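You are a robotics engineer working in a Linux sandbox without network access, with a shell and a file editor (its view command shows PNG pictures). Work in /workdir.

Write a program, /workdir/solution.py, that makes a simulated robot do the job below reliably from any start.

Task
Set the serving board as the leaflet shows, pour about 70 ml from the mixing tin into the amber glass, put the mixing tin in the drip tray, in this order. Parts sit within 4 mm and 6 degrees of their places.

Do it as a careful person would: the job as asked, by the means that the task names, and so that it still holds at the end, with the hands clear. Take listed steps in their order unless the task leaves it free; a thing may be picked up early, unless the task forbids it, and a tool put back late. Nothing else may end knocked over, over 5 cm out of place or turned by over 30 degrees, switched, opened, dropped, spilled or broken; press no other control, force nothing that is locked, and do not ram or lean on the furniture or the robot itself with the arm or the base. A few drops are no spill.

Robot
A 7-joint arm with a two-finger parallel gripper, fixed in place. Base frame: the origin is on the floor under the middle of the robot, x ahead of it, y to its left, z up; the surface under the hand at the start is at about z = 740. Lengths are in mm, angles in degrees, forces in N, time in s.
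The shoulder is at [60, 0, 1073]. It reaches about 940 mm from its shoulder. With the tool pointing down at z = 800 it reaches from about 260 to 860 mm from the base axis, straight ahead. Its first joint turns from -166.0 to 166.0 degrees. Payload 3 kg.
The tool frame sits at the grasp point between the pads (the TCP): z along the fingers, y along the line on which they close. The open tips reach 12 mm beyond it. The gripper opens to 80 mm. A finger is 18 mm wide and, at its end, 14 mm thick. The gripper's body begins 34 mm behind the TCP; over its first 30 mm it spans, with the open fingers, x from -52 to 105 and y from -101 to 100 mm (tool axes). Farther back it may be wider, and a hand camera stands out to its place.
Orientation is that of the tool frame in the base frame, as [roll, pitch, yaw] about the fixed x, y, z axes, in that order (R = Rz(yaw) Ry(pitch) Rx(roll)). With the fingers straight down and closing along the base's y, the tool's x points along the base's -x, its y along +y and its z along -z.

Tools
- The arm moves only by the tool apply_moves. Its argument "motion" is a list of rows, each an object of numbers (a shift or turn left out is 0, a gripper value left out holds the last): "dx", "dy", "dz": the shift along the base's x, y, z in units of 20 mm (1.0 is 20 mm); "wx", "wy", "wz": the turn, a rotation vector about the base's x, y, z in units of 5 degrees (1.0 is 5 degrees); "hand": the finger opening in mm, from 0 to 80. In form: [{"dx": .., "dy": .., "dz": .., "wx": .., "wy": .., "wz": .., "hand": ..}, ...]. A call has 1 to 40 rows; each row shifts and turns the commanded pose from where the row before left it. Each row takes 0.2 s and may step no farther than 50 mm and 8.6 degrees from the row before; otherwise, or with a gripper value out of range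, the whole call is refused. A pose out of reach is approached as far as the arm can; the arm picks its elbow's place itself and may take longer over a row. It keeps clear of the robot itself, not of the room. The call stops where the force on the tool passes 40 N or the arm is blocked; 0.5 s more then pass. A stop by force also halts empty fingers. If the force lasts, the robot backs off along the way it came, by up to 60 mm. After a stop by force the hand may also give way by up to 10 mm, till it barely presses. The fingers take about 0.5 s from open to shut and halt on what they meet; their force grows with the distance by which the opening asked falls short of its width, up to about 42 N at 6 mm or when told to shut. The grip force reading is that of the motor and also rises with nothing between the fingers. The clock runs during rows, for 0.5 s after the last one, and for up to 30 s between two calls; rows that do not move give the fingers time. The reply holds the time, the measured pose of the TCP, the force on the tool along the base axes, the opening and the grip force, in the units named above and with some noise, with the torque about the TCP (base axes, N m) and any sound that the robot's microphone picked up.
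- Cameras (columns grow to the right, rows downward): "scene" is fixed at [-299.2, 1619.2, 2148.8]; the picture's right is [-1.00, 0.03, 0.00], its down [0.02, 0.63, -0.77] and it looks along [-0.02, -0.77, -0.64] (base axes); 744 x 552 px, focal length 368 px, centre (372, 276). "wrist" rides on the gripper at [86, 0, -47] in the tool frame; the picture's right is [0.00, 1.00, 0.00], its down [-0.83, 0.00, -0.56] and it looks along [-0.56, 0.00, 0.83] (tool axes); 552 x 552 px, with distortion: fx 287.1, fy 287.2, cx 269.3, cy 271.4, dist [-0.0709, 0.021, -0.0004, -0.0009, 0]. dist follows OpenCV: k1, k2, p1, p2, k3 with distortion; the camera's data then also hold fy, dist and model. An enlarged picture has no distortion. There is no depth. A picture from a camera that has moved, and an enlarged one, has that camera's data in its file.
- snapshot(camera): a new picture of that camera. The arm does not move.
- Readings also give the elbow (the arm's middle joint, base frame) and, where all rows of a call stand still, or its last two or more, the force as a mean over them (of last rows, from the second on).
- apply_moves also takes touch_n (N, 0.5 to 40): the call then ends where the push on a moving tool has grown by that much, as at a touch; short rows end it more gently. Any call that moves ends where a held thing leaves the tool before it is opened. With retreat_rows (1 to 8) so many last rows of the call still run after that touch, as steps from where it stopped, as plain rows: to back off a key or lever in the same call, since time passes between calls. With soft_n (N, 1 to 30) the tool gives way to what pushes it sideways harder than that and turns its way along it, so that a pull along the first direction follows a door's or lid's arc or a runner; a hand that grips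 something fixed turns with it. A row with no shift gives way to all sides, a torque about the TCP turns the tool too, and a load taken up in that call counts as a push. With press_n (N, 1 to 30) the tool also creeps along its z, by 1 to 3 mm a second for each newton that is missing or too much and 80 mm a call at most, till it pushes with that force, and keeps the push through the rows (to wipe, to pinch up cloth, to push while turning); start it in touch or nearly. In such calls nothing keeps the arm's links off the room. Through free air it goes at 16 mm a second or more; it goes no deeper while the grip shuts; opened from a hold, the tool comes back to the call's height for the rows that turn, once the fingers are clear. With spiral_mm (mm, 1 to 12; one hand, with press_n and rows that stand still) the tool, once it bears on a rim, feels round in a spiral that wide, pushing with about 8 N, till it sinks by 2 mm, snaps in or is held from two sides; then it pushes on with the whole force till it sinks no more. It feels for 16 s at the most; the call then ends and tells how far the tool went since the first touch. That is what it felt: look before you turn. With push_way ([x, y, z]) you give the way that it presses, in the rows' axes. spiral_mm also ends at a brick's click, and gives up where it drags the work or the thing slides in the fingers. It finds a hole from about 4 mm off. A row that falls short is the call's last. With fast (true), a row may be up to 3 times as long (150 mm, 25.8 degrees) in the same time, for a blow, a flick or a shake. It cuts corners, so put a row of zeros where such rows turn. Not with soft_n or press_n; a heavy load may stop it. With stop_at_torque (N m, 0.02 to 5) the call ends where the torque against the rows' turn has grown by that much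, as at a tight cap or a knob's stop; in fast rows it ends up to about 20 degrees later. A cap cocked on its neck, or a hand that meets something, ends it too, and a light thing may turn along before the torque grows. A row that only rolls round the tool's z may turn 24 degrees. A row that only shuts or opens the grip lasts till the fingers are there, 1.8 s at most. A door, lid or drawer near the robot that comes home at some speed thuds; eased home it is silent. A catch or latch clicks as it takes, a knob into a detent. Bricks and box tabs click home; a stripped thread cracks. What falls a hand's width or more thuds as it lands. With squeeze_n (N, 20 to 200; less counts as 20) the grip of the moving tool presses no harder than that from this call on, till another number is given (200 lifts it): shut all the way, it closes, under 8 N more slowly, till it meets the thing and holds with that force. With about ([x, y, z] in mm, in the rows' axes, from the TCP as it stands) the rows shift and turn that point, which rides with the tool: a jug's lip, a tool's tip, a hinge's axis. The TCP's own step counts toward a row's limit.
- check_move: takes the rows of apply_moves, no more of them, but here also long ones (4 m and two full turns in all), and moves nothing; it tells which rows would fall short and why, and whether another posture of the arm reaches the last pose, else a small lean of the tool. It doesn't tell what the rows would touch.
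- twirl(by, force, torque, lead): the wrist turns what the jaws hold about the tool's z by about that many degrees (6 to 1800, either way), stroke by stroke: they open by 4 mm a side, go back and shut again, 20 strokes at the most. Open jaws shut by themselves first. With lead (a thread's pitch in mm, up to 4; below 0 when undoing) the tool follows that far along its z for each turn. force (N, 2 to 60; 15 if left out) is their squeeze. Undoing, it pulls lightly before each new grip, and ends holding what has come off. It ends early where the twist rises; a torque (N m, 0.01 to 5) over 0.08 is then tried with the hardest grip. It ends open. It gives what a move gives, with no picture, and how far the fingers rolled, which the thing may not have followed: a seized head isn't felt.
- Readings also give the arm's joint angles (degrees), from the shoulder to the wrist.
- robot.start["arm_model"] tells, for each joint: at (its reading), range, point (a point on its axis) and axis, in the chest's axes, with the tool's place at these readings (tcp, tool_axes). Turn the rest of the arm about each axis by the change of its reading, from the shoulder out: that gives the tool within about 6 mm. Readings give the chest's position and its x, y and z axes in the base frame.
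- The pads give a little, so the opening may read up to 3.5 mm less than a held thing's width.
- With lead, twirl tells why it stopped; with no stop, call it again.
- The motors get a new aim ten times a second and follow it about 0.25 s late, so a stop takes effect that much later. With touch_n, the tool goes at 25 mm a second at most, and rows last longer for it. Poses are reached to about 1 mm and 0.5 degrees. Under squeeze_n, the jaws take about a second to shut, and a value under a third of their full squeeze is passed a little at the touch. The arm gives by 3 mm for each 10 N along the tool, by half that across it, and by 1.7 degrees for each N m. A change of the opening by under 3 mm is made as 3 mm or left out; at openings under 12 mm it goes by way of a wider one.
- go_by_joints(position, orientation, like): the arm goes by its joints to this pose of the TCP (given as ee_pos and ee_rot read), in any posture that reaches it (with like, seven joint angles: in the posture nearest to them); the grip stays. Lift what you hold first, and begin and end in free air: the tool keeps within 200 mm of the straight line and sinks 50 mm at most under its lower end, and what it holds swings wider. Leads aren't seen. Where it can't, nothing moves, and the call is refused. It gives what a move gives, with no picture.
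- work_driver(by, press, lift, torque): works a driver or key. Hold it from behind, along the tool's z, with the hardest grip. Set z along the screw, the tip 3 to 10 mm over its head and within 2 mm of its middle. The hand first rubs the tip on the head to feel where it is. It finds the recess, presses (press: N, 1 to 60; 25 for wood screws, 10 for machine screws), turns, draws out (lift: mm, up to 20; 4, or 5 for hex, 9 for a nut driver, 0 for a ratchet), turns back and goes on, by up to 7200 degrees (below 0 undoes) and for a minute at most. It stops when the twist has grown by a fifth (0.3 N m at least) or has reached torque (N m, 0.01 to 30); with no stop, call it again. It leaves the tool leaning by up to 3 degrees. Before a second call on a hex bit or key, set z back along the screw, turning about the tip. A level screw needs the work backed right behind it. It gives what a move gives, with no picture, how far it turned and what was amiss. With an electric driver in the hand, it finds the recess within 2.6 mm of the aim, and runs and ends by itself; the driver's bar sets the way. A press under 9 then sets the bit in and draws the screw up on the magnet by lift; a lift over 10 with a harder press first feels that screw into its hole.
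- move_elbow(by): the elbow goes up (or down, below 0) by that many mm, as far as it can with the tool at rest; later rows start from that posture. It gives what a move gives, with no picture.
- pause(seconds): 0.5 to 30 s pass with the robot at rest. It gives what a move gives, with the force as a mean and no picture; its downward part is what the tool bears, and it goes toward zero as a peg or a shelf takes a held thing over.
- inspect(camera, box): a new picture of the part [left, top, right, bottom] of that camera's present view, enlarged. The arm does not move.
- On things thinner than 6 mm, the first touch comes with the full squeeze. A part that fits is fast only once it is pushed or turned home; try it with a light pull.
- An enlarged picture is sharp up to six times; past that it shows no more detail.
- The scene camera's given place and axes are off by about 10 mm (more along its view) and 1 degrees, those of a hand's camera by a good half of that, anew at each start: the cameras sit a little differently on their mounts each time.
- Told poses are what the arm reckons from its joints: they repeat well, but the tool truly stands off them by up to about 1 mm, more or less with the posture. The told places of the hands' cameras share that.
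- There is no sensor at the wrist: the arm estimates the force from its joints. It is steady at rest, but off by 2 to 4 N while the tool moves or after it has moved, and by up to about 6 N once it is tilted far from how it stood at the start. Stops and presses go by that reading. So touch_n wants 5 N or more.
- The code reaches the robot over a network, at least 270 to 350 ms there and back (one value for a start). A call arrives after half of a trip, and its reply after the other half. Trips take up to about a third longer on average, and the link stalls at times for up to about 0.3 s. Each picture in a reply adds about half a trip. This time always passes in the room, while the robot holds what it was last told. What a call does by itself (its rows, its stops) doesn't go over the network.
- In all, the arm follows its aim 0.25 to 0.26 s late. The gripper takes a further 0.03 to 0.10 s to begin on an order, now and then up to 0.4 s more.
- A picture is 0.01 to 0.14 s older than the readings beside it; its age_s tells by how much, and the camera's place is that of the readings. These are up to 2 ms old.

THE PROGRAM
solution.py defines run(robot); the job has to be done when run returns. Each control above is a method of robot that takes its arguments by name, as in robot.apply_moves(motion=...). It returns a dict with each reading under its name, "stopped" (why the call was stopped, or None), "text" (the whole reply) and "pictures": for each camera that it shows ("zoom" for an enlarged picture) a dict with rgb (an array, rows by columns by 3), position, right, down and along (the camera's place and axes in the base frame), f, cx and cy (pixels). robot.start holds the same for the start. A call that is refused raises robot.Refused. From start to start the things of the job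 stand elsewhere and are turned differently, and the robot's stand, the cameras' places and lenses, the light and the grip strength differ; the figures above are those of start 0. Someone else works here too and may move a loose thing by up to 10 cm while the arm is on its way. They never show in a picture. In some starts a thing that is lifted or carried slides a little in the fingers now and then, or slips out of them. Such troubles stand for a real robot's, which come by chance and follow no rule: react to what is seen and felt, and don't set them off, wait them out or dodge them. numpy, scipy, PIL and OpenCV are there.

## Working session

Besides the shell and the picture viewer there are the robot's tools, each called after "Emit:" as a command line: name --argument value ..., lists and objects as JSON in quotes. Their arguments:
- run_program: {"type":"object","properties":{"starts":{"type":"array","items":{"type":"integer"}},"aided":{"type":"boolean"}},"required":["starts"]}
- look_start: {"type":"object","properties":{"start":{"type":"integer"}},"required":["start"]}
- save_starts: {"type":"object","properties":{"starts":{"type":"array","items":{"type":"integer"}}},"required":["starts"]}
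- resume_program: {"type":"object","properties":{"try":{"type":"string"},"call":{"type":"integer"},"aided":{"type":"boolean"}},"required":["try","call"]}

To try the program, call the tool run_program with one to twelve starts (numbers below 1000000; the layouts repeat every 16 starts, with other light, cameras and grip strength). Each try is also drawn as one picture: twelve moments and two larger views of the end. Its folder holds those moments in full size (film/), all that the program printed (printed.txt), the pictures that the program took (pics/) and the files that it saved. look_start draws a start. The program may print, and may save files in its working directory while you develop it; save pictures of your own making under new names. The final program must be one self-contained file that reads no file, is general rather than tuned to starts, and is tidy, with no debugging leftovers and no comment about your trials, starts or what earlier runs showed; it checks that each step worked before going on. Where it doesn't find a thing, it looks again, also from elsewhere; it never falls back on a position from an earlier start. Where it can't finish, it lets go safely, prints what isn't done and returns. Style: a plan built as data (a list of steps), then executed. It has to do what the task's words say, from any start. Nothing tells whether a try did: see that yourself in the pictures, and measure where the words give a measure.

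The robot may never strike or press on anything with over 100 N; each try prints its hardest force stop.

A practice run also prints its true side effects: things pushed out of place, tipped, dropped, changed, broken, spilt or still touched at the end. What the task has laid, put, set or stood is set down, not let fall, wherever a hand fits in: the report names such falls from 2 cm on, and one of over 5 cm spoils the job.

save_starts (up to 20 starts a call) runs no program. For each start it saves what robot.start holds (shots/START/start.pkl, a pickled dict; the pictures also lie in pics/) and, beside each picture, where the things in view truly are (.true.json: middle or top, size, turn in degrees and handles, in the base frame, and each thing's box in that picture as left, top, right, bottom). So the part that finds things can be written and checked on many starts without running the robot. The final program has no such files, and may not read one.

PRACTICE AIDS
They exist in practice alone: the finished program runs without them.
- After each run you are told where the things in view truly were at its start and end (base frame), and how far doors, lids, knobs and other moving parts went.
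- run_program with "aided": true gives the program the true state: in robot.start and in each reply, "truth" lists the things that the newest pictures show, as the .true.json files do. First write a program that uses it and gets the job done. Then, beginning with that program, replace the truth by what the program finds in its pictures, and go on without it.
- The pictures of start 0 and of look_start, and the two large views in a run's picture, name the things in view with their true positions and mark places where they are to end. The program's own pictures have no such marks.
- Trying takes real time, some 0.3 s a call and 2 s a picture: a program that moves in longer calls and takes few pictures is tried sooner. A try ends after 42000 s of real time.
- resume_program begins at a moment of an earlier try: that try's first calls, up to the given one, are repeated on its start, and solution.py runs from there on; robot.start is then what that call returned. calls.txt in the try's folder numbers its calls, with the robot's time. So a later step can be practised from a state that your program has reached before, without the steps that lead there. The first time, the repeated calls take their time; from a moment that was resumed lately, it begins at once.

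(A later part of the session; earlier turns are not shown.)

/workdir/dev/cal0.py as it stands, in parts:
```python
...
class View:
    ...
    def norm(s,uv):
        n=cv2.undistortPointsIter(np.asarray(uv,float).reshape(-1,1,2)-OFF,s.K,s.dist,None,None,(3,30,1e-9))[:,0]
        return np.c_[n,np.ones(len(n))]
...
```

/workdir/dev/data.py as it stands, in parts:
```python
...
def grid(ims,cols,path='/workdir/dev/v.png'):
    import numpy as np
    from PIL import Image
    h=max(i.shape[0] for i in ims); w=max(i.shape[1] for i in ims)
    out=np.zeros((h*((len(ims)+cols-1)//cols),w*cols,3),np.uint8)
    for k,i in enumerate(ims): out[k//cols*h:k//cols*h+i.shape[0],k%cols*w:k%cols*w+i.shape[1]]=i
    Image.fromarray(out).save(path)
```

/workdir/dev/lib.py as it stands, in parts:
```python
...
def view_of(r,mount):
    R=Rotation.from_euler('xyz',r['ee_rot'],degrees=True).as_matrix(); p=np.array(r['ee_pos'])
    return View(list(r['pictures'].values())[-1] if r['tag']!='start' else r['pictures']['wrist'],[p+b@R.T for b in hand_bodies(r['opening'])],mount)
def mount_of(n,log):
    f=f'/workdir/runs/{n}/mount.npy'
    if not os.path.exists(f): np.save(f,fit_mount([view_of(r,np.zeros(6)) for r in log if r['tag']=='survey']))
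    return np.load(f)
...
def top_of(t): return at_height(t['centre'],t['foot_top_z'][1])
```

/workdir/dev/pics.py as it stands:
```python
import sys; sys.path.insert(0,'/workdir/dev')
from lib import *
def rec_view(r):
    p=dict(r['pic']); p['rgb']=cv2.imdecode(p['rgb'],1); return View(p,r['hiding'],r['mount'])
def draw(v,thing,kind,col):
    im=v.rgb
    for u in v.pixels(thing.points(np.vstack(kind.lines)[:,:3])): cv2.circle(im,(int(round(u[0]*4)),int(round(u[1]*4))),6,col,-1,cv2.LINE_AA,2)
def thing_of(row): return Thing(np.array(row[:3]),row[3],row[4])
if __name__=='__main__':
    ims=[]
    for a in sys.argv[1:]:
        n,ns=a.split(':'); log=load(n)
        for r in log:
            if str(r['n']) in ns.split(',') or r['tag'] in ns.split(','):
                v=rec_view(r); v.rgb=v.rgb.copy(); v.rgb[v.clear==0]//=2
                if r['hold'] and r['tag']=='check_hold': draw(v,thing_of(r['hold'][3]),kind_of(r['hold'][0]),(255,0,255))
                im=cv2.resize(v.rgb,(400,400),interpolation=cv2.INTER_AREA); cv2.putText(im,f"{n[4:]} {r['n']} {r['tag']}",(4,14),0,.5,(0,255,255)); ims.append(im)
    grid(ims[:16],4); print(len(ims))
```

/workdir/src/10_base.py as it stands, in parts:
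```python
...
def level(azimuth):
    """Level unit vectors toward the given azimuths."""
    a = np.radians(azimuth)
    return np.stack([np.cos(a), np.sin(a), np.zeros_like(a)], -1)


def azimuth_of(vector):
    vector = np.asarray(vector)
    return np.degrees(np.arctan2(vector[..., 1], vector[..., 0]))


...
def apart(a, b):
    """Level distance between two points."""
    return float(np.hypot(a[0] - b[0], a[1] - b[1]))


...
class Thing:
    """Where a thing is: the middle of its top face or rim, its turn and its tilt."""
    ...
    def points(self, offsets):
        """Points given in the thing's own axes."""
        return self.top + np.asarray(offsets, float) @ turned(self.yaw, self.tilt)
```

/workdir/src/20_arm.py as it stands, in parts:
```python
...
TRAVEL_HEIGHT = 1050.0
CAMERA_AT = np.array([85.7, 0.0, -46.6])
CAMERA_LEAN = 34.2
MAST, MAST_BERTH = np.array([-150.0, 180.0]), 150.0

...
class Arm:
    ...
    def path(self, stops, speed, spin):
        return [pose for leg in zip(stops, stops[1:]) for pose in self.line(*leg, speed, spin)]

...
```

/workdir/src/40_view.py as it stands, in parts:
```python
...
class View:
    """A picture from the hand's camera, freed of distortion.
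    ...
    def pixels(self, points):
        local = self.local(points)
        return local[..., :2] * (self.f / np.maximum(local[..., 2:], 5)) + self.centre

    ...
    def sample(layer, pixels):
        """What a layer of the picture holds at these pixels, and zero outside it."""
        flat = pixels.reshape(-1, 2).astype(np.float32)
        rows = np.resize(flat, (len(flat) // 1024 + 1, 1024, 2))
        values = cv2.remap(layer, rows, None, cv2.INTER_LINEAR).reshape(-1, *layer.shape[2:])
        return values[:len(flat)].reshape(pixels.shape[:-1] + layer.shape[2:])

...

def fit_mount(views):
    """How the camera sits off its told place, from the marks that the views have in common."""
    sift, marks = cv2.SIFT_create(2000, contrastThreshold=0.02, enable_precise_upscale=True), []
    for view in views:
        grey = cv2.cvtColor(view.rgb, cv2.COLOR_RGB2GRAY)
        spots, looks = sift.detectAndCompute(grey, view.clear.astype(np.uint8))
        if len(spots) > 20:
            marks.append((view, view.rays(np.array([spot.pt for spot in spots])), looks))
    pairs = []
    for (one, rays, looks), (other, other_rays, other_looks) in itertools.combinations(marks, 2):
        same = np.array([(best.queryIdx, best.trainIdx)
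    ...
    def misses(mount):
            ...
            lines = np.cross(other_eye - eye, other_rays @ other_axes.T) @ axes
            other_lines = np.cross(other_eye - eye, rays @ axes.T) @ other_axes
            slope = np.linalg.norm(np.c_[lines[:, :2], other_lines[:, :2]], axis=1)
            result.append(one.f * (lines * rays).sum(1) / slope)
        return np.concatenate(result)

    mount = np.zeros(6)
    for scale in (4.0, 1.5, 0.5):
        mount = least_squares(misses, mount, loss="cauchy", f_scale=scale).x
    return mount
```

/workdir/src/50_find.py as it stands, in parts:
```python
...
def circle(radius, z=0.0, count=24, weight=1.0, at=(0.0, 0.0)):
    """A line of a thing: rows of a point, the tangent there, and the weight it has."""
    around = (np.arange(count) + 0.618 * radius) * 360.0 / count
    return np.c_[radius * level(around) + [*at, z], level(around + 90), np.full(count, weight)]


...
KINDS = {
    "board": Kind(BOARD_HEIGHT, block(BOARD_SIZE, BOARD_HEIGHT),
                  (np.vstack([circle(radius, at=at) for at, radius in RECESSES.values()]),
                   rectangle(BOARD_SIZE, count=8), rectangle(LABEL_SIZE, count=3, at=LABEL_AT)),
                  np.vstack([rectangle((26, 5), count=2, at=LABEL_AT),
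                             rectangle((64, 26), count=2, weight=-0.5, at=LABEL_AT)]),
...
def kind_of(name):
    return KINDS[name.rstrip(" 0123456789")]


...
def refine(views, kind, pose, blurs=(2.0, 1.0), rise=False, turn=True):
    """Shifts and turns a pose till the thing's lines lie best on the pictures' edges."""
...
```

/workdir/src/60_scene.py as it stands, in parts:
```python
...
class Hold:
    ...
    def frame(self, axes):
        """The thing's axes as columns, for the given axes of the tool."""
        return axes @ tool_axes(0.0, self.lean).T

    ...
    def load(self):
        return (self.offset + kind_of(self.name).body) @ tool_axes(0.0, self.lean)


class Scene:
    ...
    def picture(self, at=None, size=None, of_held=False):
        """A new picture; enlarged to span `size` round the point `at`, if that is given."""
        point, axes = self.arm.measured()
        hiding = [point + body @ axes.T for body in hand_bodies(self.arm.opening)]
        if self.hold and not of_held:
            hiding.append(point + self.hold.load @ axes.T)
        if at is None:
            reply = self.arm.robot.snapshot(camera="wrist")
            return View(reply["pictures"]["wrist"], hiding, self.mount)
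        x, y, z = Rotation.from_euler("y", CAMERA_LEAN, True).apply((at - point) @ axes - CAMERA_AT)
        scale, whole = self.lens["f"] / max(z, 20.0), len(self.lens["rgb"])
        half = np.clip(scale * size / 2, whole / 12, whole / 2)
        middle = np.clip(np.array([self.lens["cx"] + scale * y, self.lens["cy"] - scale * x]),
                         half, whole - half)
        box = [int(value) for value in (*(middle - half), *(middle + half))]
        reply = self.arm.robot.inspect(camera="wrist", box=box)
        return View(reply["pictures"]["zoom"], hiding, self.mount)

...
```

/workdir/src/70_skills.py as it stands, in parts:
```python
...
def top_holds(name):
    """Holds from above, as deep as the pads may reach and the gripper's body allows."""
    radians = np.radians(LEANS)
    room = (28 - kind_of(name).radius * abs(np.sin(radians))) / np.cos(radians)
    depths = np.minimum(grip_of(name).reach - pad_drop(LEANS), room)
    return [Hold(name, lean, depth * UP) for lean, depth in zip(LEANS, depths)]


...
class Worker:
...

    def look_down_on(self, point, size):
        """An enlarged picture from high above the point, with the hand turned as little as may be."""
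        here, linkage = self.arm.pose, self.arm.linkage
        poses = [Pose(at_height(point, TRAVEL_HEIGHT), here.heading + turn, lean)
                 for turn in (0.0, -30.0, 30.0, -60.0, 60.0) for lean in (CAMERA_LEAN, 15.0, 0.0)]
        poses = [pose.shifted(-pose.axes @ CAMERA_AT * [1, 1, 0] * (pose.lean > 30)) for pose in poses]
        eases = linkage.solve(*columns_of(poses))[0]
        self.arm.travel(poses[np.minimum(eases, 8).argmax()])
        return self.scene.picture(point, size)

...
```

```bash
cd /workdir; python - <<'E'
import re
p='src/20_arm.py'; s=open(p).read()
s=s.replace('''CAMERA_AT = np.array([85.7, 0.0, -46.6])
CAMERA_LEAN = 34.2
''','''CAMERA_AT, CAMERA_LEAN = np.array([85.6, 0.1, -46.7]), 34.2
CAMERA_AXES = Rotation.from_euler("zy", [90.0, -CAMERA_LEAN], degrees=True).as_matrix()
''')
open(p,'w').write(s)
p='src/60_scene.py'; s=open(p).read()
s=s.replace('''        x, y, z = Rotation.from_euler("y", CAMERA_LEAN, True).apply((at - point) @ axes - CAMERA_AT)
''','''        x, y, z = ((at - point) @ axes - CAMERA_AT) @ CAMERA_AXES
''').replace('''np.array([self.lens["cx"] + scale * y, self.lens["cy"] - scale * x])''','''np.array([self.lens["cx"] + scale * x, self.lens["cy"] + scale * y])''')
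open(p,'w').write(s)
p='src/40_view.py'; s=open(p).read()
s=s.replace('''def fit_mount(views):
    """How the camera sits off its told place, from the marks that the views have in common."""
''','''# The edges of a wide open pad that the camera sees: both ends, and the way out of the pad.
PAD_EDGES = np.array([[(7.8, 42.5, 10.65), (7.8, 47.5, 10.65), (0, 0, 1)],
                      [(7.8, 49.7, 7.6), (7.8, 49.7, -3.4), (0, 1, 0)],
                      [(6.0, 47.9, -5.35), (-6.0, 47.9, -5.35), (0, 1, 0)],
                      [(-7.9, 46.5, -5.35), (-7.9, 41.5, -5.35), (-1, 0, 0)]])


def shift_by_pads(views, mount):
    """The camera's shift at which the dark pads lie where they belong."""
    grey = cv2.GaussianBlur(np.mean([view.logs.mean(2) for view in views], 0), (0, 0), 0.8)
    first, last, out = np.vstack([PAD_EDGES, PAD_EDGES * [1, -1, 1]]).transpose(1, 0, 2)
    pairs = np.linspace(first, last, 6) + np.multiply.outer([-0.3, 0.3], out[None])
    pairs = (pairs.reshape(2, -1, 3) - CAMERA_AT) @ CAMERA_AXES
    shift, turn = mount[:3], Rotation.from_rotvec(mount[3:], degrees=True).as_matrix()
    for step in (0.4, 0.05):
        shifts = shift + step * np.array(list(itertools.product(range(-9, 10), repeat=3)))
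        local = (pairs[:, None] - shifts[:, None]) @ turn
        dark, light = View.sample(grey, local[..., :2] / local[..., 2:] * views[0].f + views[0].centre)
        shift = shifts[(light - dark).sum(1).argmax()]
    return shift


def fit_mount(views):
    """How the camera sits off its told place, from the marks that the views have in common and
    from the open fingers."""
''')
s=s.replace('''        mount = least_squares(misses, mount, loss="cauchy", f_scale=scale).x
    return mount
''','''        mount = least_squares(misses, mount, loss="cauchy", f_scale=scale).x
    for _ in range(2):
        mount[:3] = shift_by_pads(views, mount)
        mount[3:] = least_squares(lambda turn: misses(np.r_[mount[:3], turn]), mount[3:],
                                  loss="cauchy", f_scale=0.5).x
    return mount
''')
open(p,'w').write(s)
E
cat > dev/fing3.py <<'E'
import sys; sys.path.insert(0,'/workdir/dev')
from pics import *
np.set_printoptions(precision=2)
print(CAMERA_AXES.T)
for n in SETS:
    log=load(n); old=mount_of(n,log); t=time.time(); new=fit_mount([view_of(r,np.zeros(6)) for r in log if r['tag']=='survey']); np.save(f'runs/{n}/mount2.npy',new)
    print(n,new,new-old,round(time.time()-t,1),flush=True)
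for n in ('013_start0','013_start1','013_start3','013_start7'):
    log=load(n); rs=[]
    for r in log:
        if r['tag']=='survey' and not r['mount'].any(): rs.append(r)
    vs=[rec_view(r) for r in rs]; vs=[v for v,r in zip(vs,rs) if r['reading']['ee_pos'][2]<1225]
    new=fit_mount(vs); np.save(f'runs/{n}/mount2.npy',new); print(n,len(vs),new,new-log[-1]['mount'])
E
python dev/fing3.py; cat dev/find3.py
```

```text
[[ 0.    1.    0.  ]
 [-0.83  0.   -0.56]
 [-0.56  0.    0.83]]
009_start0 [ 5.79 -4.55  5.46  0.29  0.03 -0.49] [-0.15  0.2   0.1   0.02  0.01 -0.02] 1.5
012_start17 [ 3.07 -0.64 -8.31 -0.44 -0.6  -0.12] [-0.5  -0.05  0.8   0.    0.05 -0.01] 1.4
009_start2 [ 6.07 -4.32  5.08  0.02 -0.84 -0.31] [-0.25  0.65  0.4   0.06  0.03 -0.02] 1.4
009_start3 [ -2.67   0.38 -10.33  -0.13   0.45   0.41] [-1.3  -0.1  -0.35 -0.01  0.11 -0.16] 1.2
012_start19 [-0.77  2.97 10.81 -0.45  0.23  0.06] [-0.05  0.3  -0.3   0.02  0.01 -0.01] 1.4
012_start20 [ 1.45  0.04 -6.37  0.19 -0.03  0.31] [-0.1  -0.4  -0.3  -0.04  0.01  0.  ] 1.2
012_start21 [-1.73 -2.08 11.73  0.02 -0.24 -0.46] [-0.45 -0.65  1.35 -0.04  0.04 -0.03] 1.4
010_start22 [-4.93 -0.33  0.05  0.07 -0.2  -0.29] [-0.15 -0.3  -0.45 -0.03  0.01 -0.01] 1.3
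012_start38 [-4.04 -0.33  3.15  0.94 -0.65 -0.61] [ 2.05  0.75 -0.25  0.07 -0.19  0.14] 1.4
009_start7 [-2.62  2.88 -9.88  0.14 -0.2   0.29] [-0.95 -0.55  0.85 -0.05  0.09 -0.09] 1.3
010_start24 [-1.45  2.04 -2.17  0.06  0.09 -0.02] [-0.3   0.55 -0.9   0.04  0.03 -0.03] 1.4
010_start25 [ 6.93  6.85 -1.51  0.21  0.67  0.09] [-0.05  0.15  0.95  0.02  0.    0.01] 1.2
012_start26 [-2.29  3.22 -7.5   0.12  0.14  0.02] [-0.2   0.   -0.35 -0.    0.02 -0.01] 1.4
012_start27 [ 0.85  2.01 -3.54 -0.15 -0.23 -0.37] [-0.05 -0.7   0.15 -0.06  0.    0.02] 1.3
010_start28 [ 1.31  3.07  0.83  0.04 -0.42 -0.43] [-0.2   0.5  -0.9   0.04  0.02 -0.02] 1.4
010_start29 [-4.62 -4.49 -1.55 -0.01  0.04 -0.6 ] [ 0.05  0.25  0.05  0.02 -0.   -0.  ] 1.4
010_start30 [ 6.31  0.84 -1.82  0.13  0.33 -0.47] [-0.4   0.35  0.05  0.03  0.04 -0.04] 1.3
012_start31 [ 3.55 -0.99 -2.16  0.43 -0.16  1.04] [-1.7   1.05 -0.7   0.09  0.17 -0.12] 1.3
013_start0 7 [ 5.77 -4.55  5.41  0.3   0.03 -0.53] [ 0.02  0.27 -0.62  0.03 -0.01 -0.03]
013_start1 7 [ 5.5  -2.1   7.58  0.16 -0.09 -0.01] [-0.   -0.03 -0.13 -0.    0.   -0.02]
013_start3 7 [ -2.5    0.47 -10.34  -0.09   0.43   0.52] [-1.84  0.94  0.55  0.08  0.16 -0.18]
013_start7 7 [-2.53  2.91 -9.88  0.16 -0.2   0.34] [-1.34  0.08 -0.19  0.01  0.13 -0.1 ]
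import sys; sys.path.insert(0,'/workdir/dev')
from lib import *
from find2 import floor_of
KS=['soda glass','amber glass','mixing tin','lime','strainer','strainer rest','ice block']
def one(n):
    log=load(n); m=mount_of(n,log); T,ice=truth_of(log,11); rows=[]
    for r in log:
        if not r['tag'].endswith(('far','near')): continue
        name,where=r['tag'].rsplit(' ',1); v=view_of(r,m); k='ice block' if name=='ice' else name
        ts=[t for t in r['truth'] if NAMES.get(t['name'],t['name'])==name]
        if not ts: rows.append((n,k,where,'notruth')); continue
        t=min(ts,key=lambda t:apart(t['centre'],r['ee_pos']))
        res={}
        for q in KS:
            t0=time.time(); c=candidates([v],KINDS[q],floor_of(T,np.array(t['centre'])+[3,-2,0],26,1.5),3,(1.0,.5))[0]
            res[q]=(c.score,c.points([0,0,-KINDS[q].height/2])[:2]-t['centre'][:2],wrap(c.yaw-t['yaw'],90),c.tilt,t['tilt'],time.time()-t0)
        c=candidates([v],KINDS[k],floor_of(T,np.array(t['centre'])+60*level(np.random.rand()*360),20,1.5),3,(1.0,.5))[0]
        rows.append((n,k,where,res,c.score))
    return rows
if __name__=='__main__':
    from multiprocessing import Pool
    cv2.setNumThreads(1)
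    with Pool(2) as p: R=sum(p.map(one,SETS),[])
    print([r for r in R if r[3]=='notruth']); R=[r for r in R if r[3]!='notruth']
    np.set_printoptions(precision=2)
    for k in KS:
        for w in ('far','near'):
            S=[r for r in R if r[1]==k and r[2]==w]
            if not S: continue
            sc=np.array([r[3][k][0] for r in S]); e=np.array([np.hypot(*r[3][k][1]) for r in S])
            print(k,w,len(S),'score',np.sort(sc)[[0,1,len(S)//2,-1]],'err',np.sort(e)[[len(S)//2,-2,-1]],'yaw',np.abs([r[3][k][2] for r in S]).max().round(1) if k=='ice block' else '','beside',np.sort([r[4] for r in S])[-2:],'t',round(S[0][3][k][5],2))
            print('     others there:',{q[:4]+q[-2:]:round(max(r[3][q][0] for r in S),2) for q in KS if q!=k})
    for r in R:
        if r[1]=='strainer': print(r[0],r[2],f"{r[3]['strainer'][0]:.2f} rest {r[3]['strainer rest'][0]:.2f}",r[3]['strainer'][1],r[3]['strainer'][3:5])
```

```bash
cd /workdir
cat > dev/hold0.py <<'E'
import sys; sys.path.insert(0,'/workdir/dev')
from pics import *
def nominal(r):
    name,lean,off,row=r['hold']; h=[x for x in top_holds(name) if x.lean==lean][0]
    R=Rotation.from_euler('xyz',r['reading']['ee_rot'],degrees=True).as_matrix(); p=np.array(r['reading']['ee_pos'])
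    F=h.frame(R); return h,Thing(p+F@h.offset,azimuth_of(F[:,0]))
def recs(tag='check_hold'):
    for n in ('013_start0','013_start1','013_start3','013_start7'):
        m=np.load(f'runs/{n}/mount2.npy')
        for r in load(n):
            if r['tag']==tag: r['mount']=m; yield n,r
if __name__=='__main__':
    want=[a.split(':') for a in sys.argv[1:]]; ims=[]
    for n,r in recs():
        if [n[9:],str(r['n'])] in want:
            v=rec_view(r); v.rgb=v.rgb.copy(); h,t=nominal(r); k=kind_of(h.name); draw(v,t,k,(255,0,255))
            if 'glass' in h.name:
                for u in v.pixels(t.points(circle(29,-140)[:,:3])): cv2.circle(v.rgb,(int(u[0]*4),int(u[1]*4)),5,(0,255,255),-1,cv2.LINE_AA,2)
            cv2.putText(v.rgb,f"{n[4:]} {r['n']} lean {h.lean}",(4,14),0,.5,(0,255,255)); ims.append(v.rgb)
    grid(ims,3)
E
python dev/hold0.py 0:71 0:167 3:33 0:195 3:87 7:149
```

```text
(no output)
```

View /workdir/dev/v.png

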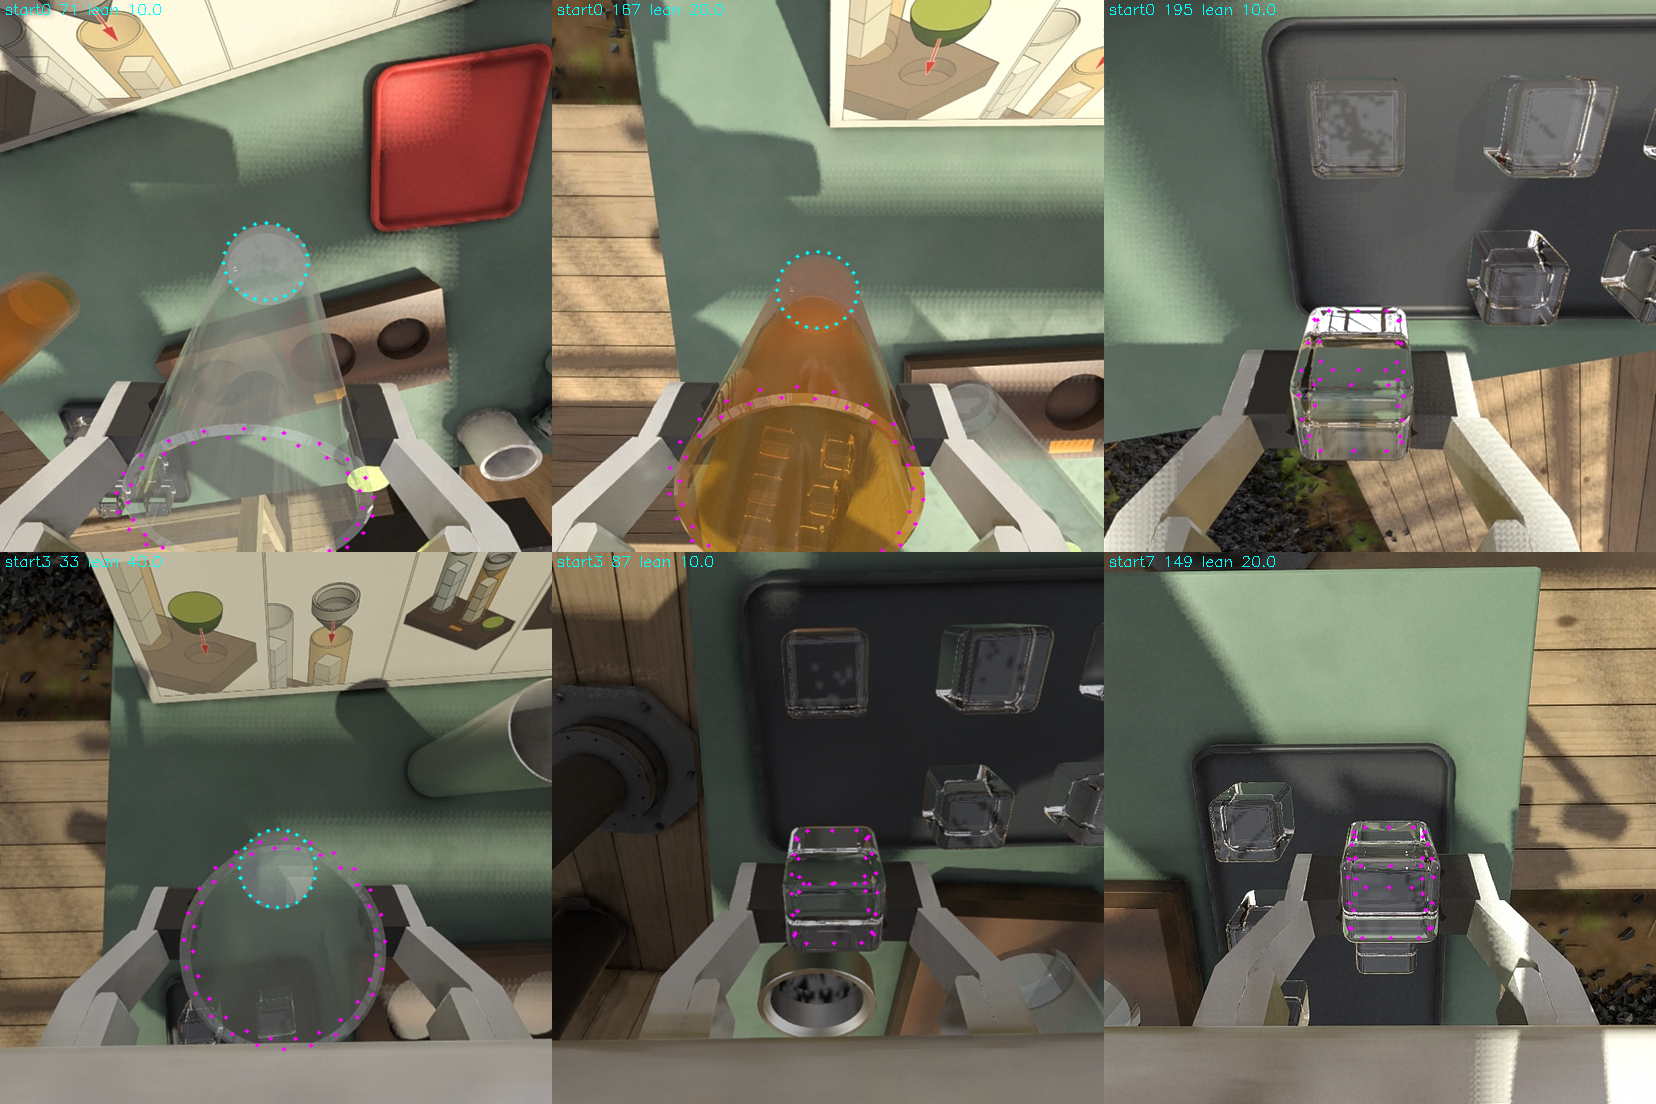

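```bash
cd /workdir; sed -n '278,286p;336,345p' runs/013_start0/calls.txt | cut -c1-330; echo; tail -32 runs/013_start3/printed.txt | cut -c1-200; ls runs/013_start3 runs/013_start3/film
```

```text
278 607.3 s apply_moves
279 607.7 s snapshot
280 624.5 s apply_moves
281 628.6 s apply_moves
282 630.5 s apply_moves
283 632.9 s apply_moves
284 634.4 s apply_moves
285 637.8 s apply_moves
286 638.2 s snapshot
336 732.8 s snapshot
337 747.3 s apply_moves
338 752.2 s apply_moves
339 753.5 s apply_moves
340 754.9 s apply_moves
341 758.4 s apply_moves
342 759.7 s apply_moves
343 761.1 s apply_moves
344 763.6 s apply_moves
345 764.9 s apply_moves

   [266|144] confirm amber glass 1.02 [368.3 597.8 892.1 150.9   0. ]  err [-2.7  0.8  0.1] yaw 42 tilt 0
   [270|147] ice [([1.4, 2.8, -15.0], 0, 0), ([2.1, 0.7, -44.0], -1, 0)]
Done: ice block 2 in the amber glass.
   [270|147] take ice block 3 [0.  0.  4.6] lean 10 turn -122
   [281|152] examine ice block 3 1.45 [129.2 739.8 773.   51.    0. ]  err [-1.8 -1.2  0.5] yaw 0 tilt 0
   [294|162] hold True [-2.1 -1.7  3.1] op 28.3 37.2 top [126.9 739.  816.7]  err [-3.1  0.  -0.8] yaw 0 tilt 0
   [302|166] hold True [-1.9 -2.1  2.5] op 28.3 37.0 top [367.7 597.4 981. ]  err [-3.3  0.4 -1.5] yaw 0 tilt 0
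   [302|167] confirm amber glass 1.08 [370.2 595.7 892.1 150.9   0. ]  err [-0.8 -1.3  0.1] yaw 42 tilt 0
   [312|174] confirm amber glass 0.79 [370.8 599.1 892.1 150.9   0. ]  err [-0.2  2.1  0.1] yaw 42 tilt 0
Trouble with ice block 3 in the amber glass: the ice block is not over the middle of the amber glass.
   [324|180] hold True [-1.5 -1.3  1.6] op 28.3 37.2 top [370.5 598.  979.9]  err [-1.5  2.  -1.6] yaw 1 tilt 1
   [324|181] confirm amber glass 1.06 [368.9 597.2 892.1 150.9   0. ]  err [-2.1  0.2  0.1] yaw 42 tilt 0
   [331|186] confirm amber glass 0.91 [368.4 598.2 892.1 150.9   0. ]  err [-2.6  1.2  0.1] yaw 42 tilt 0
   [335|189] ice [([0.7, 2.1, -15.0], 0, 0), ([2.1, 0.7, -44.0], -1, 0), ([3.5, -3.6, 14.0], 2, 0)]
Done: ice block 3 in the amber glass.
   [335|189] take ice block 5 [0.  0.  3.6] lean -20 turn -123
Trouble with ice block 1 in the soda glass: the ice block 5 is not where it was.
   [381|209] survey mount [ -0.7  -0.5 -10.9  -0.2   0.3   0.7] {'board': 0.95, 'driay': 1.2, 'iceay': 1.18, 'sodss': 0.0, 'ambss': 0.0, 'limme': 1.38, 'strer': 1.28, 'strst': 1.23, 'mixin': 1.0, 'ice
   [381|209] take ice block 2 [0.  0.  3.6] lean -20 turn -121
   [410|213] examine ice block 2 0.83 [168.4 784.6 773.   51.    0. ]  err [ 0.4 -2.4  0.5] yaw -0 tilt 0
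   [423|223] hold False [0.  0.  3.6] op 28.3 36.9 top [168.9 784.  817.8]  err [ 0.9 -2.   0.3] yaw 0 tilt 0
Trouble with ice block 1 in the soda glass: the ice block 2 is not seen in the hand.
   [437|226] stopped: stopped in row 39: the force on the tool passed its limit at 71 N (the [0.4, 2.8, 1.7] [355.3, 752.9, 859.6]
Trouble with ice block 1 in the soda glass: a move ended early (stopped in row 39: the force on the tool passed its limit at 71 N (the readings are from after the stop); the commanded pose is now the 
Trouble with ice block 1 in the soda glass: a move ended early (the arm fell short).
Trouble with ice block 1 in the soda glass: a move ended early (the arm fell short).
Trouble with ice block 1 in the soda glass: a move ended early (the arm fell short).
   [453|235] stopped: stopped in row 11: the force on the tool passed its limit at 58 N (the [-0.2, 1.7, 4.3] [354.1, 751.6, 859.9]
Trouble with ice block 1 in the soda glass: a move ended early (stopped in row 11: the force on the tool passed its limit at 58 N (the readings are from after the stop); the commanded pose is now the 
Trouble with ice block 1 in the soda glass: a move ended early (the arm fell short).
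Trouble with letting go: a move ended early (the arm fell short).
Not done: ice block 1 in the soda glass; ice block 2 in the soda glass; ice block 3 in the soda glass; the lime in the small recess; the strainer on the amber glass.
runs/013_start3:
calls.txt
film
film.png
log.pkl
mount2.npy
pics
printed.txt
solution.py

runs/013_start3/film:
00_0s.png
01_22s.png
02_67s.png
03_89s.png
04_107s.png
05_141s.png
06_169s.png
07_217s.png
08_259s.png
09_310s.png
10_402s.png
11_460s.png
```

```bash
cd /workdir; python - <<'E'
import sys; sys.path.insert(0,'/workdir/dev')
from pics import *
log=load('013_start3')
for r in log[-3:]:
    print(r['n'],r['tag'],{k:r['reading'][k] for k in ('ee_pos','ee_rot','joint angles','elbow')})
print({k:v for k,v in log[-1]['things'].items()})
log=load('013_start0')
for r in log:
    if 276<r['n']<290 or r['n']>330: print(r['n'],r['tag'],{k:r['reading'][k] for k in ('ee_pos','ee_rot','joint angles','elbow')})
E
```

```text
209 survey {'ee_pos': [309.3, 600.7, 1116.6], 'ee_rot': [179.9, -29.8, 54.6], 'joint angles': [71.3, 3.6, -3.3, 117.4, -12.9, 30.5, -157.0], 'elbow': [96.9, 95.1, 1383.1]}
213 examine {'ee_pos': [170.3, 787.2, 807.1], 'ee_rot': [-180.0, 20.1, -39.3], 'joint angles': [79.4, 61.1, -0.1, 64.8, 24.5, 46.8, -77.1], 'elbow': [118.0, 311.0, 1153.0]}
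223 check_hold {'ee_pos': [168.9, 784.0, 814.2], 'ee_rot': [179.9, 20.1, -38.8], 'joint angles': [78.7, 59.6, 1.1, 66.6, 23.3, 46.7, -77.1], 'elbow': [120.0, 308.0, 1161.9]}
{'board': array([350.3, 604.5, 764. , -44. ,   0. ]), 'drip tray': array([565. , 627. , 752. ,  23.5,   0. ]), 'ice tray': array([154.3, 721.3, 749. , 140.9,   0. ]), 'soda glass': array([299.7, 667.3, 892. , -44. ,   0. ]), 'amber glass': array([371.6, 597.8, 892. , -44. ,   0. ]), 'lime': array([543.3, 470.5, 763. ,   0. ,   0. ]), 'strainer': array([212. , 588.3, 785. ,   0. ,   0. ]), 'strainer rest': array([417.8, 416.8, 778.7,   0. ,   0. ]), 'mixing tin': array([460., 786., 865.,   0.,   0.]), 'ice block 0': array([178. , 703. , 773. ,  48.8,   0. ]), 'ice block 1': array([215.8, 749.3, 773. ,  54. ,   0. ])}
277 survey {'ee_pos': [686.0, 19.1, 1139.1], 'ee_rot': [179.9, -9.8, -72.9], 'joint angles': [120.6, -45.8, -89.1, 92.0, -55.2, 92.0, -74.5], 'elbow': [246.1, -151.8, 1294.1]}
279 survey {'ee_pos': [656.8, 180.0, 1117.2], 'ee_rot': [-179.9, -30.0, 7.1], 'joint angles': [116.8, -57.6, -77.6, 117.2, -80.1, 66.3, -124.8], 'elbow': [247.8, -192.9, 1256.9]}
286 check_neighbours {'ee_pos': [478.6, 454.6, 1050.2], 'ee_rot': [-179.7, -8.9, -32.7], 'joint angles': [163.7, -52.4, -91.1, 101.8, -61.3, 85.6, -64.0], 'elbow': [324.2, 9.2, 1264.9]}
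332 survey {'ee_pos': [623.1, -30.4, 1131.5], 'ee_rot': [179.8, -15.1, -107.4], 'joint angles': [112.5, -58.3, -75.5, 99.4, -64.9, 109.6, -36.4], 'elbow': [232.8, -208.1, 1257.1]}
334 survey {'ee_pos': [756.6, 40.3, 1137.6], 'ee_rot': [-180.0, -10.4, -72.5], 'joint angles': [140.1, -61.6, -86.5, 70.1, -74.2, 105.0, -75.9], 'elbow': [323.9, -114.1, 1228.0]}
336 survey {'ee_pos': [727.6, 201.9, 1116.0], 'ee_rot': [179.9, -30.1, 7.3], 'joint angles': [132.3, -70.0, -79.0, 101.6, -91.4, 76.8, -128.7], 'elbow': [316.0, -160.9, 1195.9]}
```

View /workdir/runs/013_start3/film/11_460s.png

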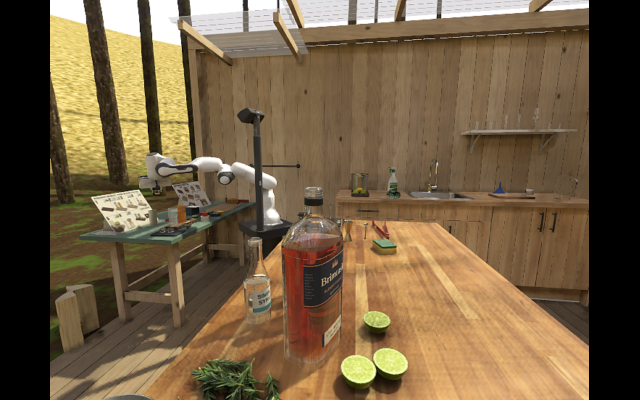

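```bash
cd /workdir; python - <<'E'
import sys; sys.path.insert(0,'/workdir/dev')
from pics import *
for n in ('013_start0','013_start1','013_start7'):
    log=load(n); print(n)
    print(' '.join(f"{r['n']}{r['tag'][:1]}:{r['reading']['joint angles'][1]:.0f}/{r['reading']['joint angles'][2]:.0f}" for r in log))
E
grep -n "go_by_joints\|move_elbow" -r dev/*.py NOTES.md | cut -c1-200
```

```text
013_start0
3s:-22/-9 5s:-22/12 7s:-26/31 9s:19/20 11s:-3/24 13s:-6/14 15s:37/14 17s:-2/14 19s:19/18 21s:7/29 25e:41/17 33c:41/16 35c:22/9 37c:22/9 45s:12/4 47s:-8/8 49s:-13/-2 51s:26/-3 53s:-10/-8 55s:10/-6 57s:0/2 61e:36/-2 71c:37/-2 80s:19/-31 82s:-4/-25 84s:-8/-38 86s:40/-35 88s:-1/-41 90s:23/-37 92s:7/-22 96e:42/-21 104c:43/-21 113s:33/-55 115s:3/-57 117s:-8/-63 119s:50/-49 121s:-3/-59 123s:27/-50 125s:11/-37 129e:43/-32 139c:44/-31 141c:33/-58 143c:32/-58 144:32/-58 149c:44/-48 152l:58/-50 155c:42/-29 157e:50/-26 167c:51/-26 170c:33/-73 172c:33/-74 173:33/-74 178c:46/-60 181l:33/-65 184c:39/-44 186e:56/-36 195c:55/-36 197c:18/-52 199c:24/-50 200d:24/-50 208d:31/-45 211l:32/-55 214c:17/-36 216e:40/-26 225c:38/-24 227c:19/-51 229c:25/-49 230d:25/-49 238d:31/-45 241l:32/-54 244c:17/-74 246e:40/-45 255c:40/-46 257c:18/-58 259c:25/-54 267s:18/-63 269s:-20/-56 271s:-35/-61 273s:-42/-111 275s:-42/-69 277s:-46/-89 279s:-58/-78 286c:-52/-91 291c:-55/-89 293e:-68/-111 299c:-68/-111 301c:-62/-85 303c:-66/-91 304d:-66/-91 312d:-70/-97 316c:-49/-92 318c:-52/-96 326s:-43/-111 328s:-40/-84 330s:-51/-75 332s:-58/-76 334s:-62/-86 336s:-70/-79
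013_start1
3s:-22/-0 5s:-23/-21 7s:-30/-39 9s:7/24 11s:-14/24 13s:-17/9 15s:20/11 17s:-13/4 19s:7/7 21s:-4/13 25e:39/7 40c:34/-11 42e:42/-11 52c:43/-11 60s:2/-13 62s:-17/-13 64s:-25/-27 66s:16/-33 68s:-25/-38 70s:1/-48 72s:-12/-45 77e:51/-47 80s:23/-78 82s:-19/-42 84s:-28/-53 86s:34/-61 88s:-25/-64 90s:-39/-93 92s:-52/-78 96e:46/-41 100s:20/-58 102s:-12/-50 104s:-28/-57 106s:37/-59 108s:-26/-62 110s:19/-65 112s:-1/-56 116e:44/-35 120s:-0/-44 122s:-26/-37 124s:-39/-48 126s:27/-69 128s:-41/-57 130s:-36/-83 132s:-51/-72 137e:63/-60 147c:63/-59 157s:41/-84 159s:-9/-39 161s:-16/-48 163s:37/-50 165s:-11/-58 167s:22/-54 169s:3/-40 173e:46/-35 183c:46/-34 192s:27/-86 194s:-18/-37 196s:-32/-47 198s:28/-63 200s:-37/-56 202s:-29/-88 204s:-42/-75 208e:42/-33 215c:43/-31
013_start7
3s:-22/13 5s:-22/-8 7s:-25/-28 9s:7/40 11s:-18/36 13s:-20/21 15s:20/26 17s:-15/16 19s:6/19 21s:-6/23 25e:15/36 35c:14/34 37c:6/41 39c:5/41 47s:1/40 49s:-22/35 51s:-25/18 53s:13/22 55s:-20/10 57s:-1/11 59s:-10/13 64e:5/27 70c:5/23 72c:14/24 74c:14/24 75:14/24 80c:28/22 83l:28/24 86c:35/18 88e:41/16 94c:42/16 96c:2/16 98c:2/16 99:2/16 104c:18/16 107l:12/13 110c:31/26 112e:48/21 122c:48/22 124c:2/28 126c:8/28 127d:8/28 133d:16/26 136l:14/32 139c:18/32 141e:39/26 149c:38/26 151c:-2/17 153c:4/18 154d:4/18 160d:13/19 164c:4/26 166c:10/25 167d:10/25 175d:18/24 179c:12/21 181c:16/20 182d:16/20 189d:22/18 192l:32/18 195c:22/38 197e:42/29 207c:42/30 209c:2/30 211c:8/30 212d:8/30 218d:16/28 221l:14/34 224c:0/37 226e:28/26 236c:28/26 238c:7/33 240c:13/32 241d:13/32 247d:20/30 250l:26/33 253c:-1/37 255e:33/28 264c:32/28 266c:23/32 268c:28/31 277s:6/26 279s:-16/25 281s:-17/11 283s:21/15 285s:-10/7 287s:8/10 289s:-4/16 293e:54/18 301c:53/18 303c:21/21 305c:25/20 306d:25/20 310d:31/19 319s:10/15 321s:-9/18 323s:-15/2 325s:23/3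 327s:-12/-2 329s:8/1 331s:-2/9 335s:-2/4 337s:-21/0 339s:-27/-16 341s:11/-19 343s:-22/-28 345s:-1/-30 347s:-14/-29 351s:13/-29 353s:-10/-28 355s:-16/-38 357s:32/-42 359s:-11/-48 361s:16/-45 363s:1/-35 367s:5/-53 369s:-23/-44 371s:-40/-52 373s:28/-67 375s:-39/-55 377s:-32/-84 379s:-45/-73 383s:34/-94 385s:-24/-40 387s:-35/-51 389s:31/-67 391s:-33/-61 393s:-31/-93 395s:-45/-76 399s:15/-40 401s:-10/-38 403s:-20/-47 405s:34/-52 407s:-19/-56 409s:18/-62 411s:-0/-53
NOTES.md:7:Robot: apply_moves/go_by_joints give no pictures; snapshot/inspect replies have no ee_pos. inspect = true high-res render. Camera true pose is off ~5 mm/0.5deg per start -> self-calibrate b
```

```bash
cd /workdir
python - <<'E'
import sys; sys.path.insert(0,'/workdir/dev')
from hold0 import *
ims=[]
for n,r in recs('look_down_on'):
    v=rec_view(r); im=cv2.resize(v.rgb,(320,320),interpolation=cv2.INTER_AREA); cv2.putText(im,f"{n[4:]} {r['n']}",(4,14),0,.5,(0,255,255)); ims.append(im)
print(len(ims)); grid(ims[:20],5)
E
```

```text
15
```

View /workdir/dev/v.png

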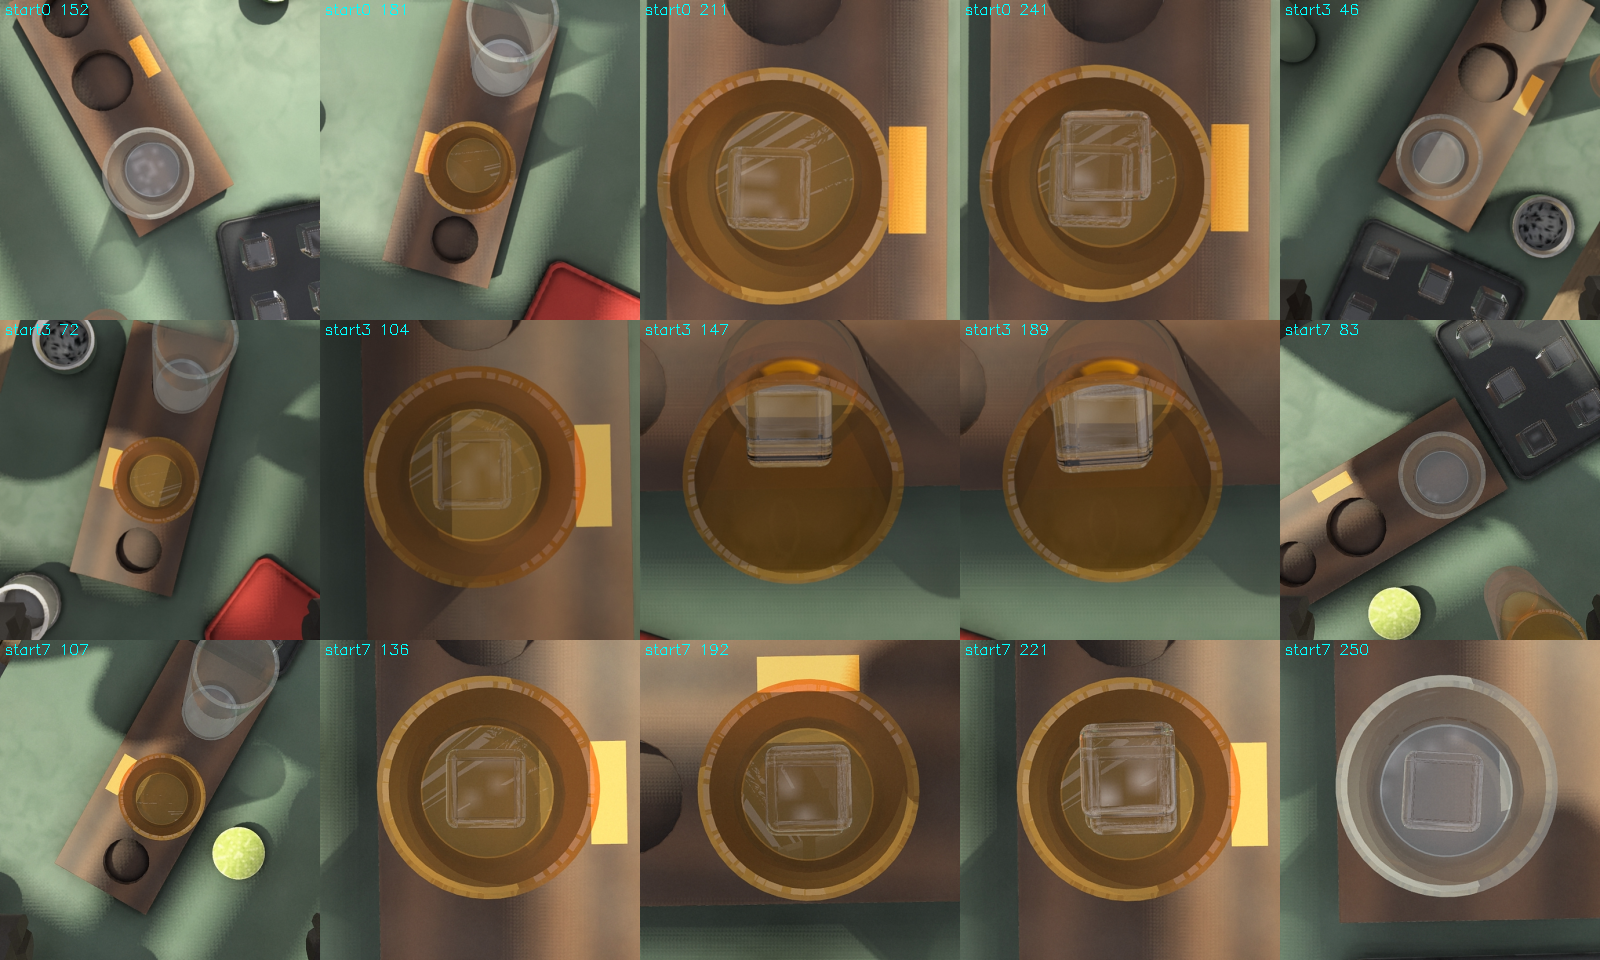

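```bash
cd /workdir; for d in runs/009_* runs/010_* runs/012_*; do [ -f $d/mount2.npy ] && cp $d/mount2.npy $d/mount.npy; done
cat > dev/rim.py <<'E'
import sys; sys.path.insert(0,'/workdir/dev')
from hold0 import *
import matplotlib; matplotlib.use('Agg'); import matplotlib.pyplot as plt
fig,ax=plt.subplots(2,2,figsize=(14,8)); R=np.arange(23,32,.05)
def prof(v,top):
    P=top+R[:,None,None]*level(np.arange(0,360,3.)); u=v.pixels(P); L=v.sample(v.logs,u); c=v.sample(v.clear,u).min(0)
    g=np.linalg.norm(gaussian_filter1d(L,3,axis=0,order=1),axis=2); return (g*c).sum(1)/c.sum()
for n,r in recs('look_down_on'):
    v=rec_view(r)
    for name in ('soda glass','amber glass'):
        row=r['things'][name].copy(); row[2]=892
        if apart(row,v.eye)<25:
            t=refine([v],KINDS[name],row,(2,1,.5)); p=prof(v,t.top); ax[0,0].plot(R,p/p.max())
for n in SETS[:10]:
    log=load(n); m=mount_of(n,log)
    for r in log:
        for name,a in (('soda glass',ax[0,1]),('amber glass',ax[1,0]),('mixing tin',ax[1,1])):
            if r['tag']==name+' near':
                v=view_of(r,m); t=[t for t in r['truth'] if t['name']==name][0]; t=refine([v],KINDS[name],np.r_[top_of(t),0,0],(2,1,.5)); p=prof(v,t.top); a.plot(R,p/p.max()); a.set_title(name)
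for a in ax.flat: a.grid(); a.set_xticks(np.arange(23,32,.5))
plt.tight_layout(); plt.savefig('dev/v.png',dpi=90)
E
python dev/rim.py 2>&1 | tail -3
```

```text
    import matplotlib; matplotlib.use('Agg'); import matplotlib.pyplot as plt
    ^^^^^^^^^^^^^^^^^
ModuleNotFoundError: No module named 'matplotlib'
```

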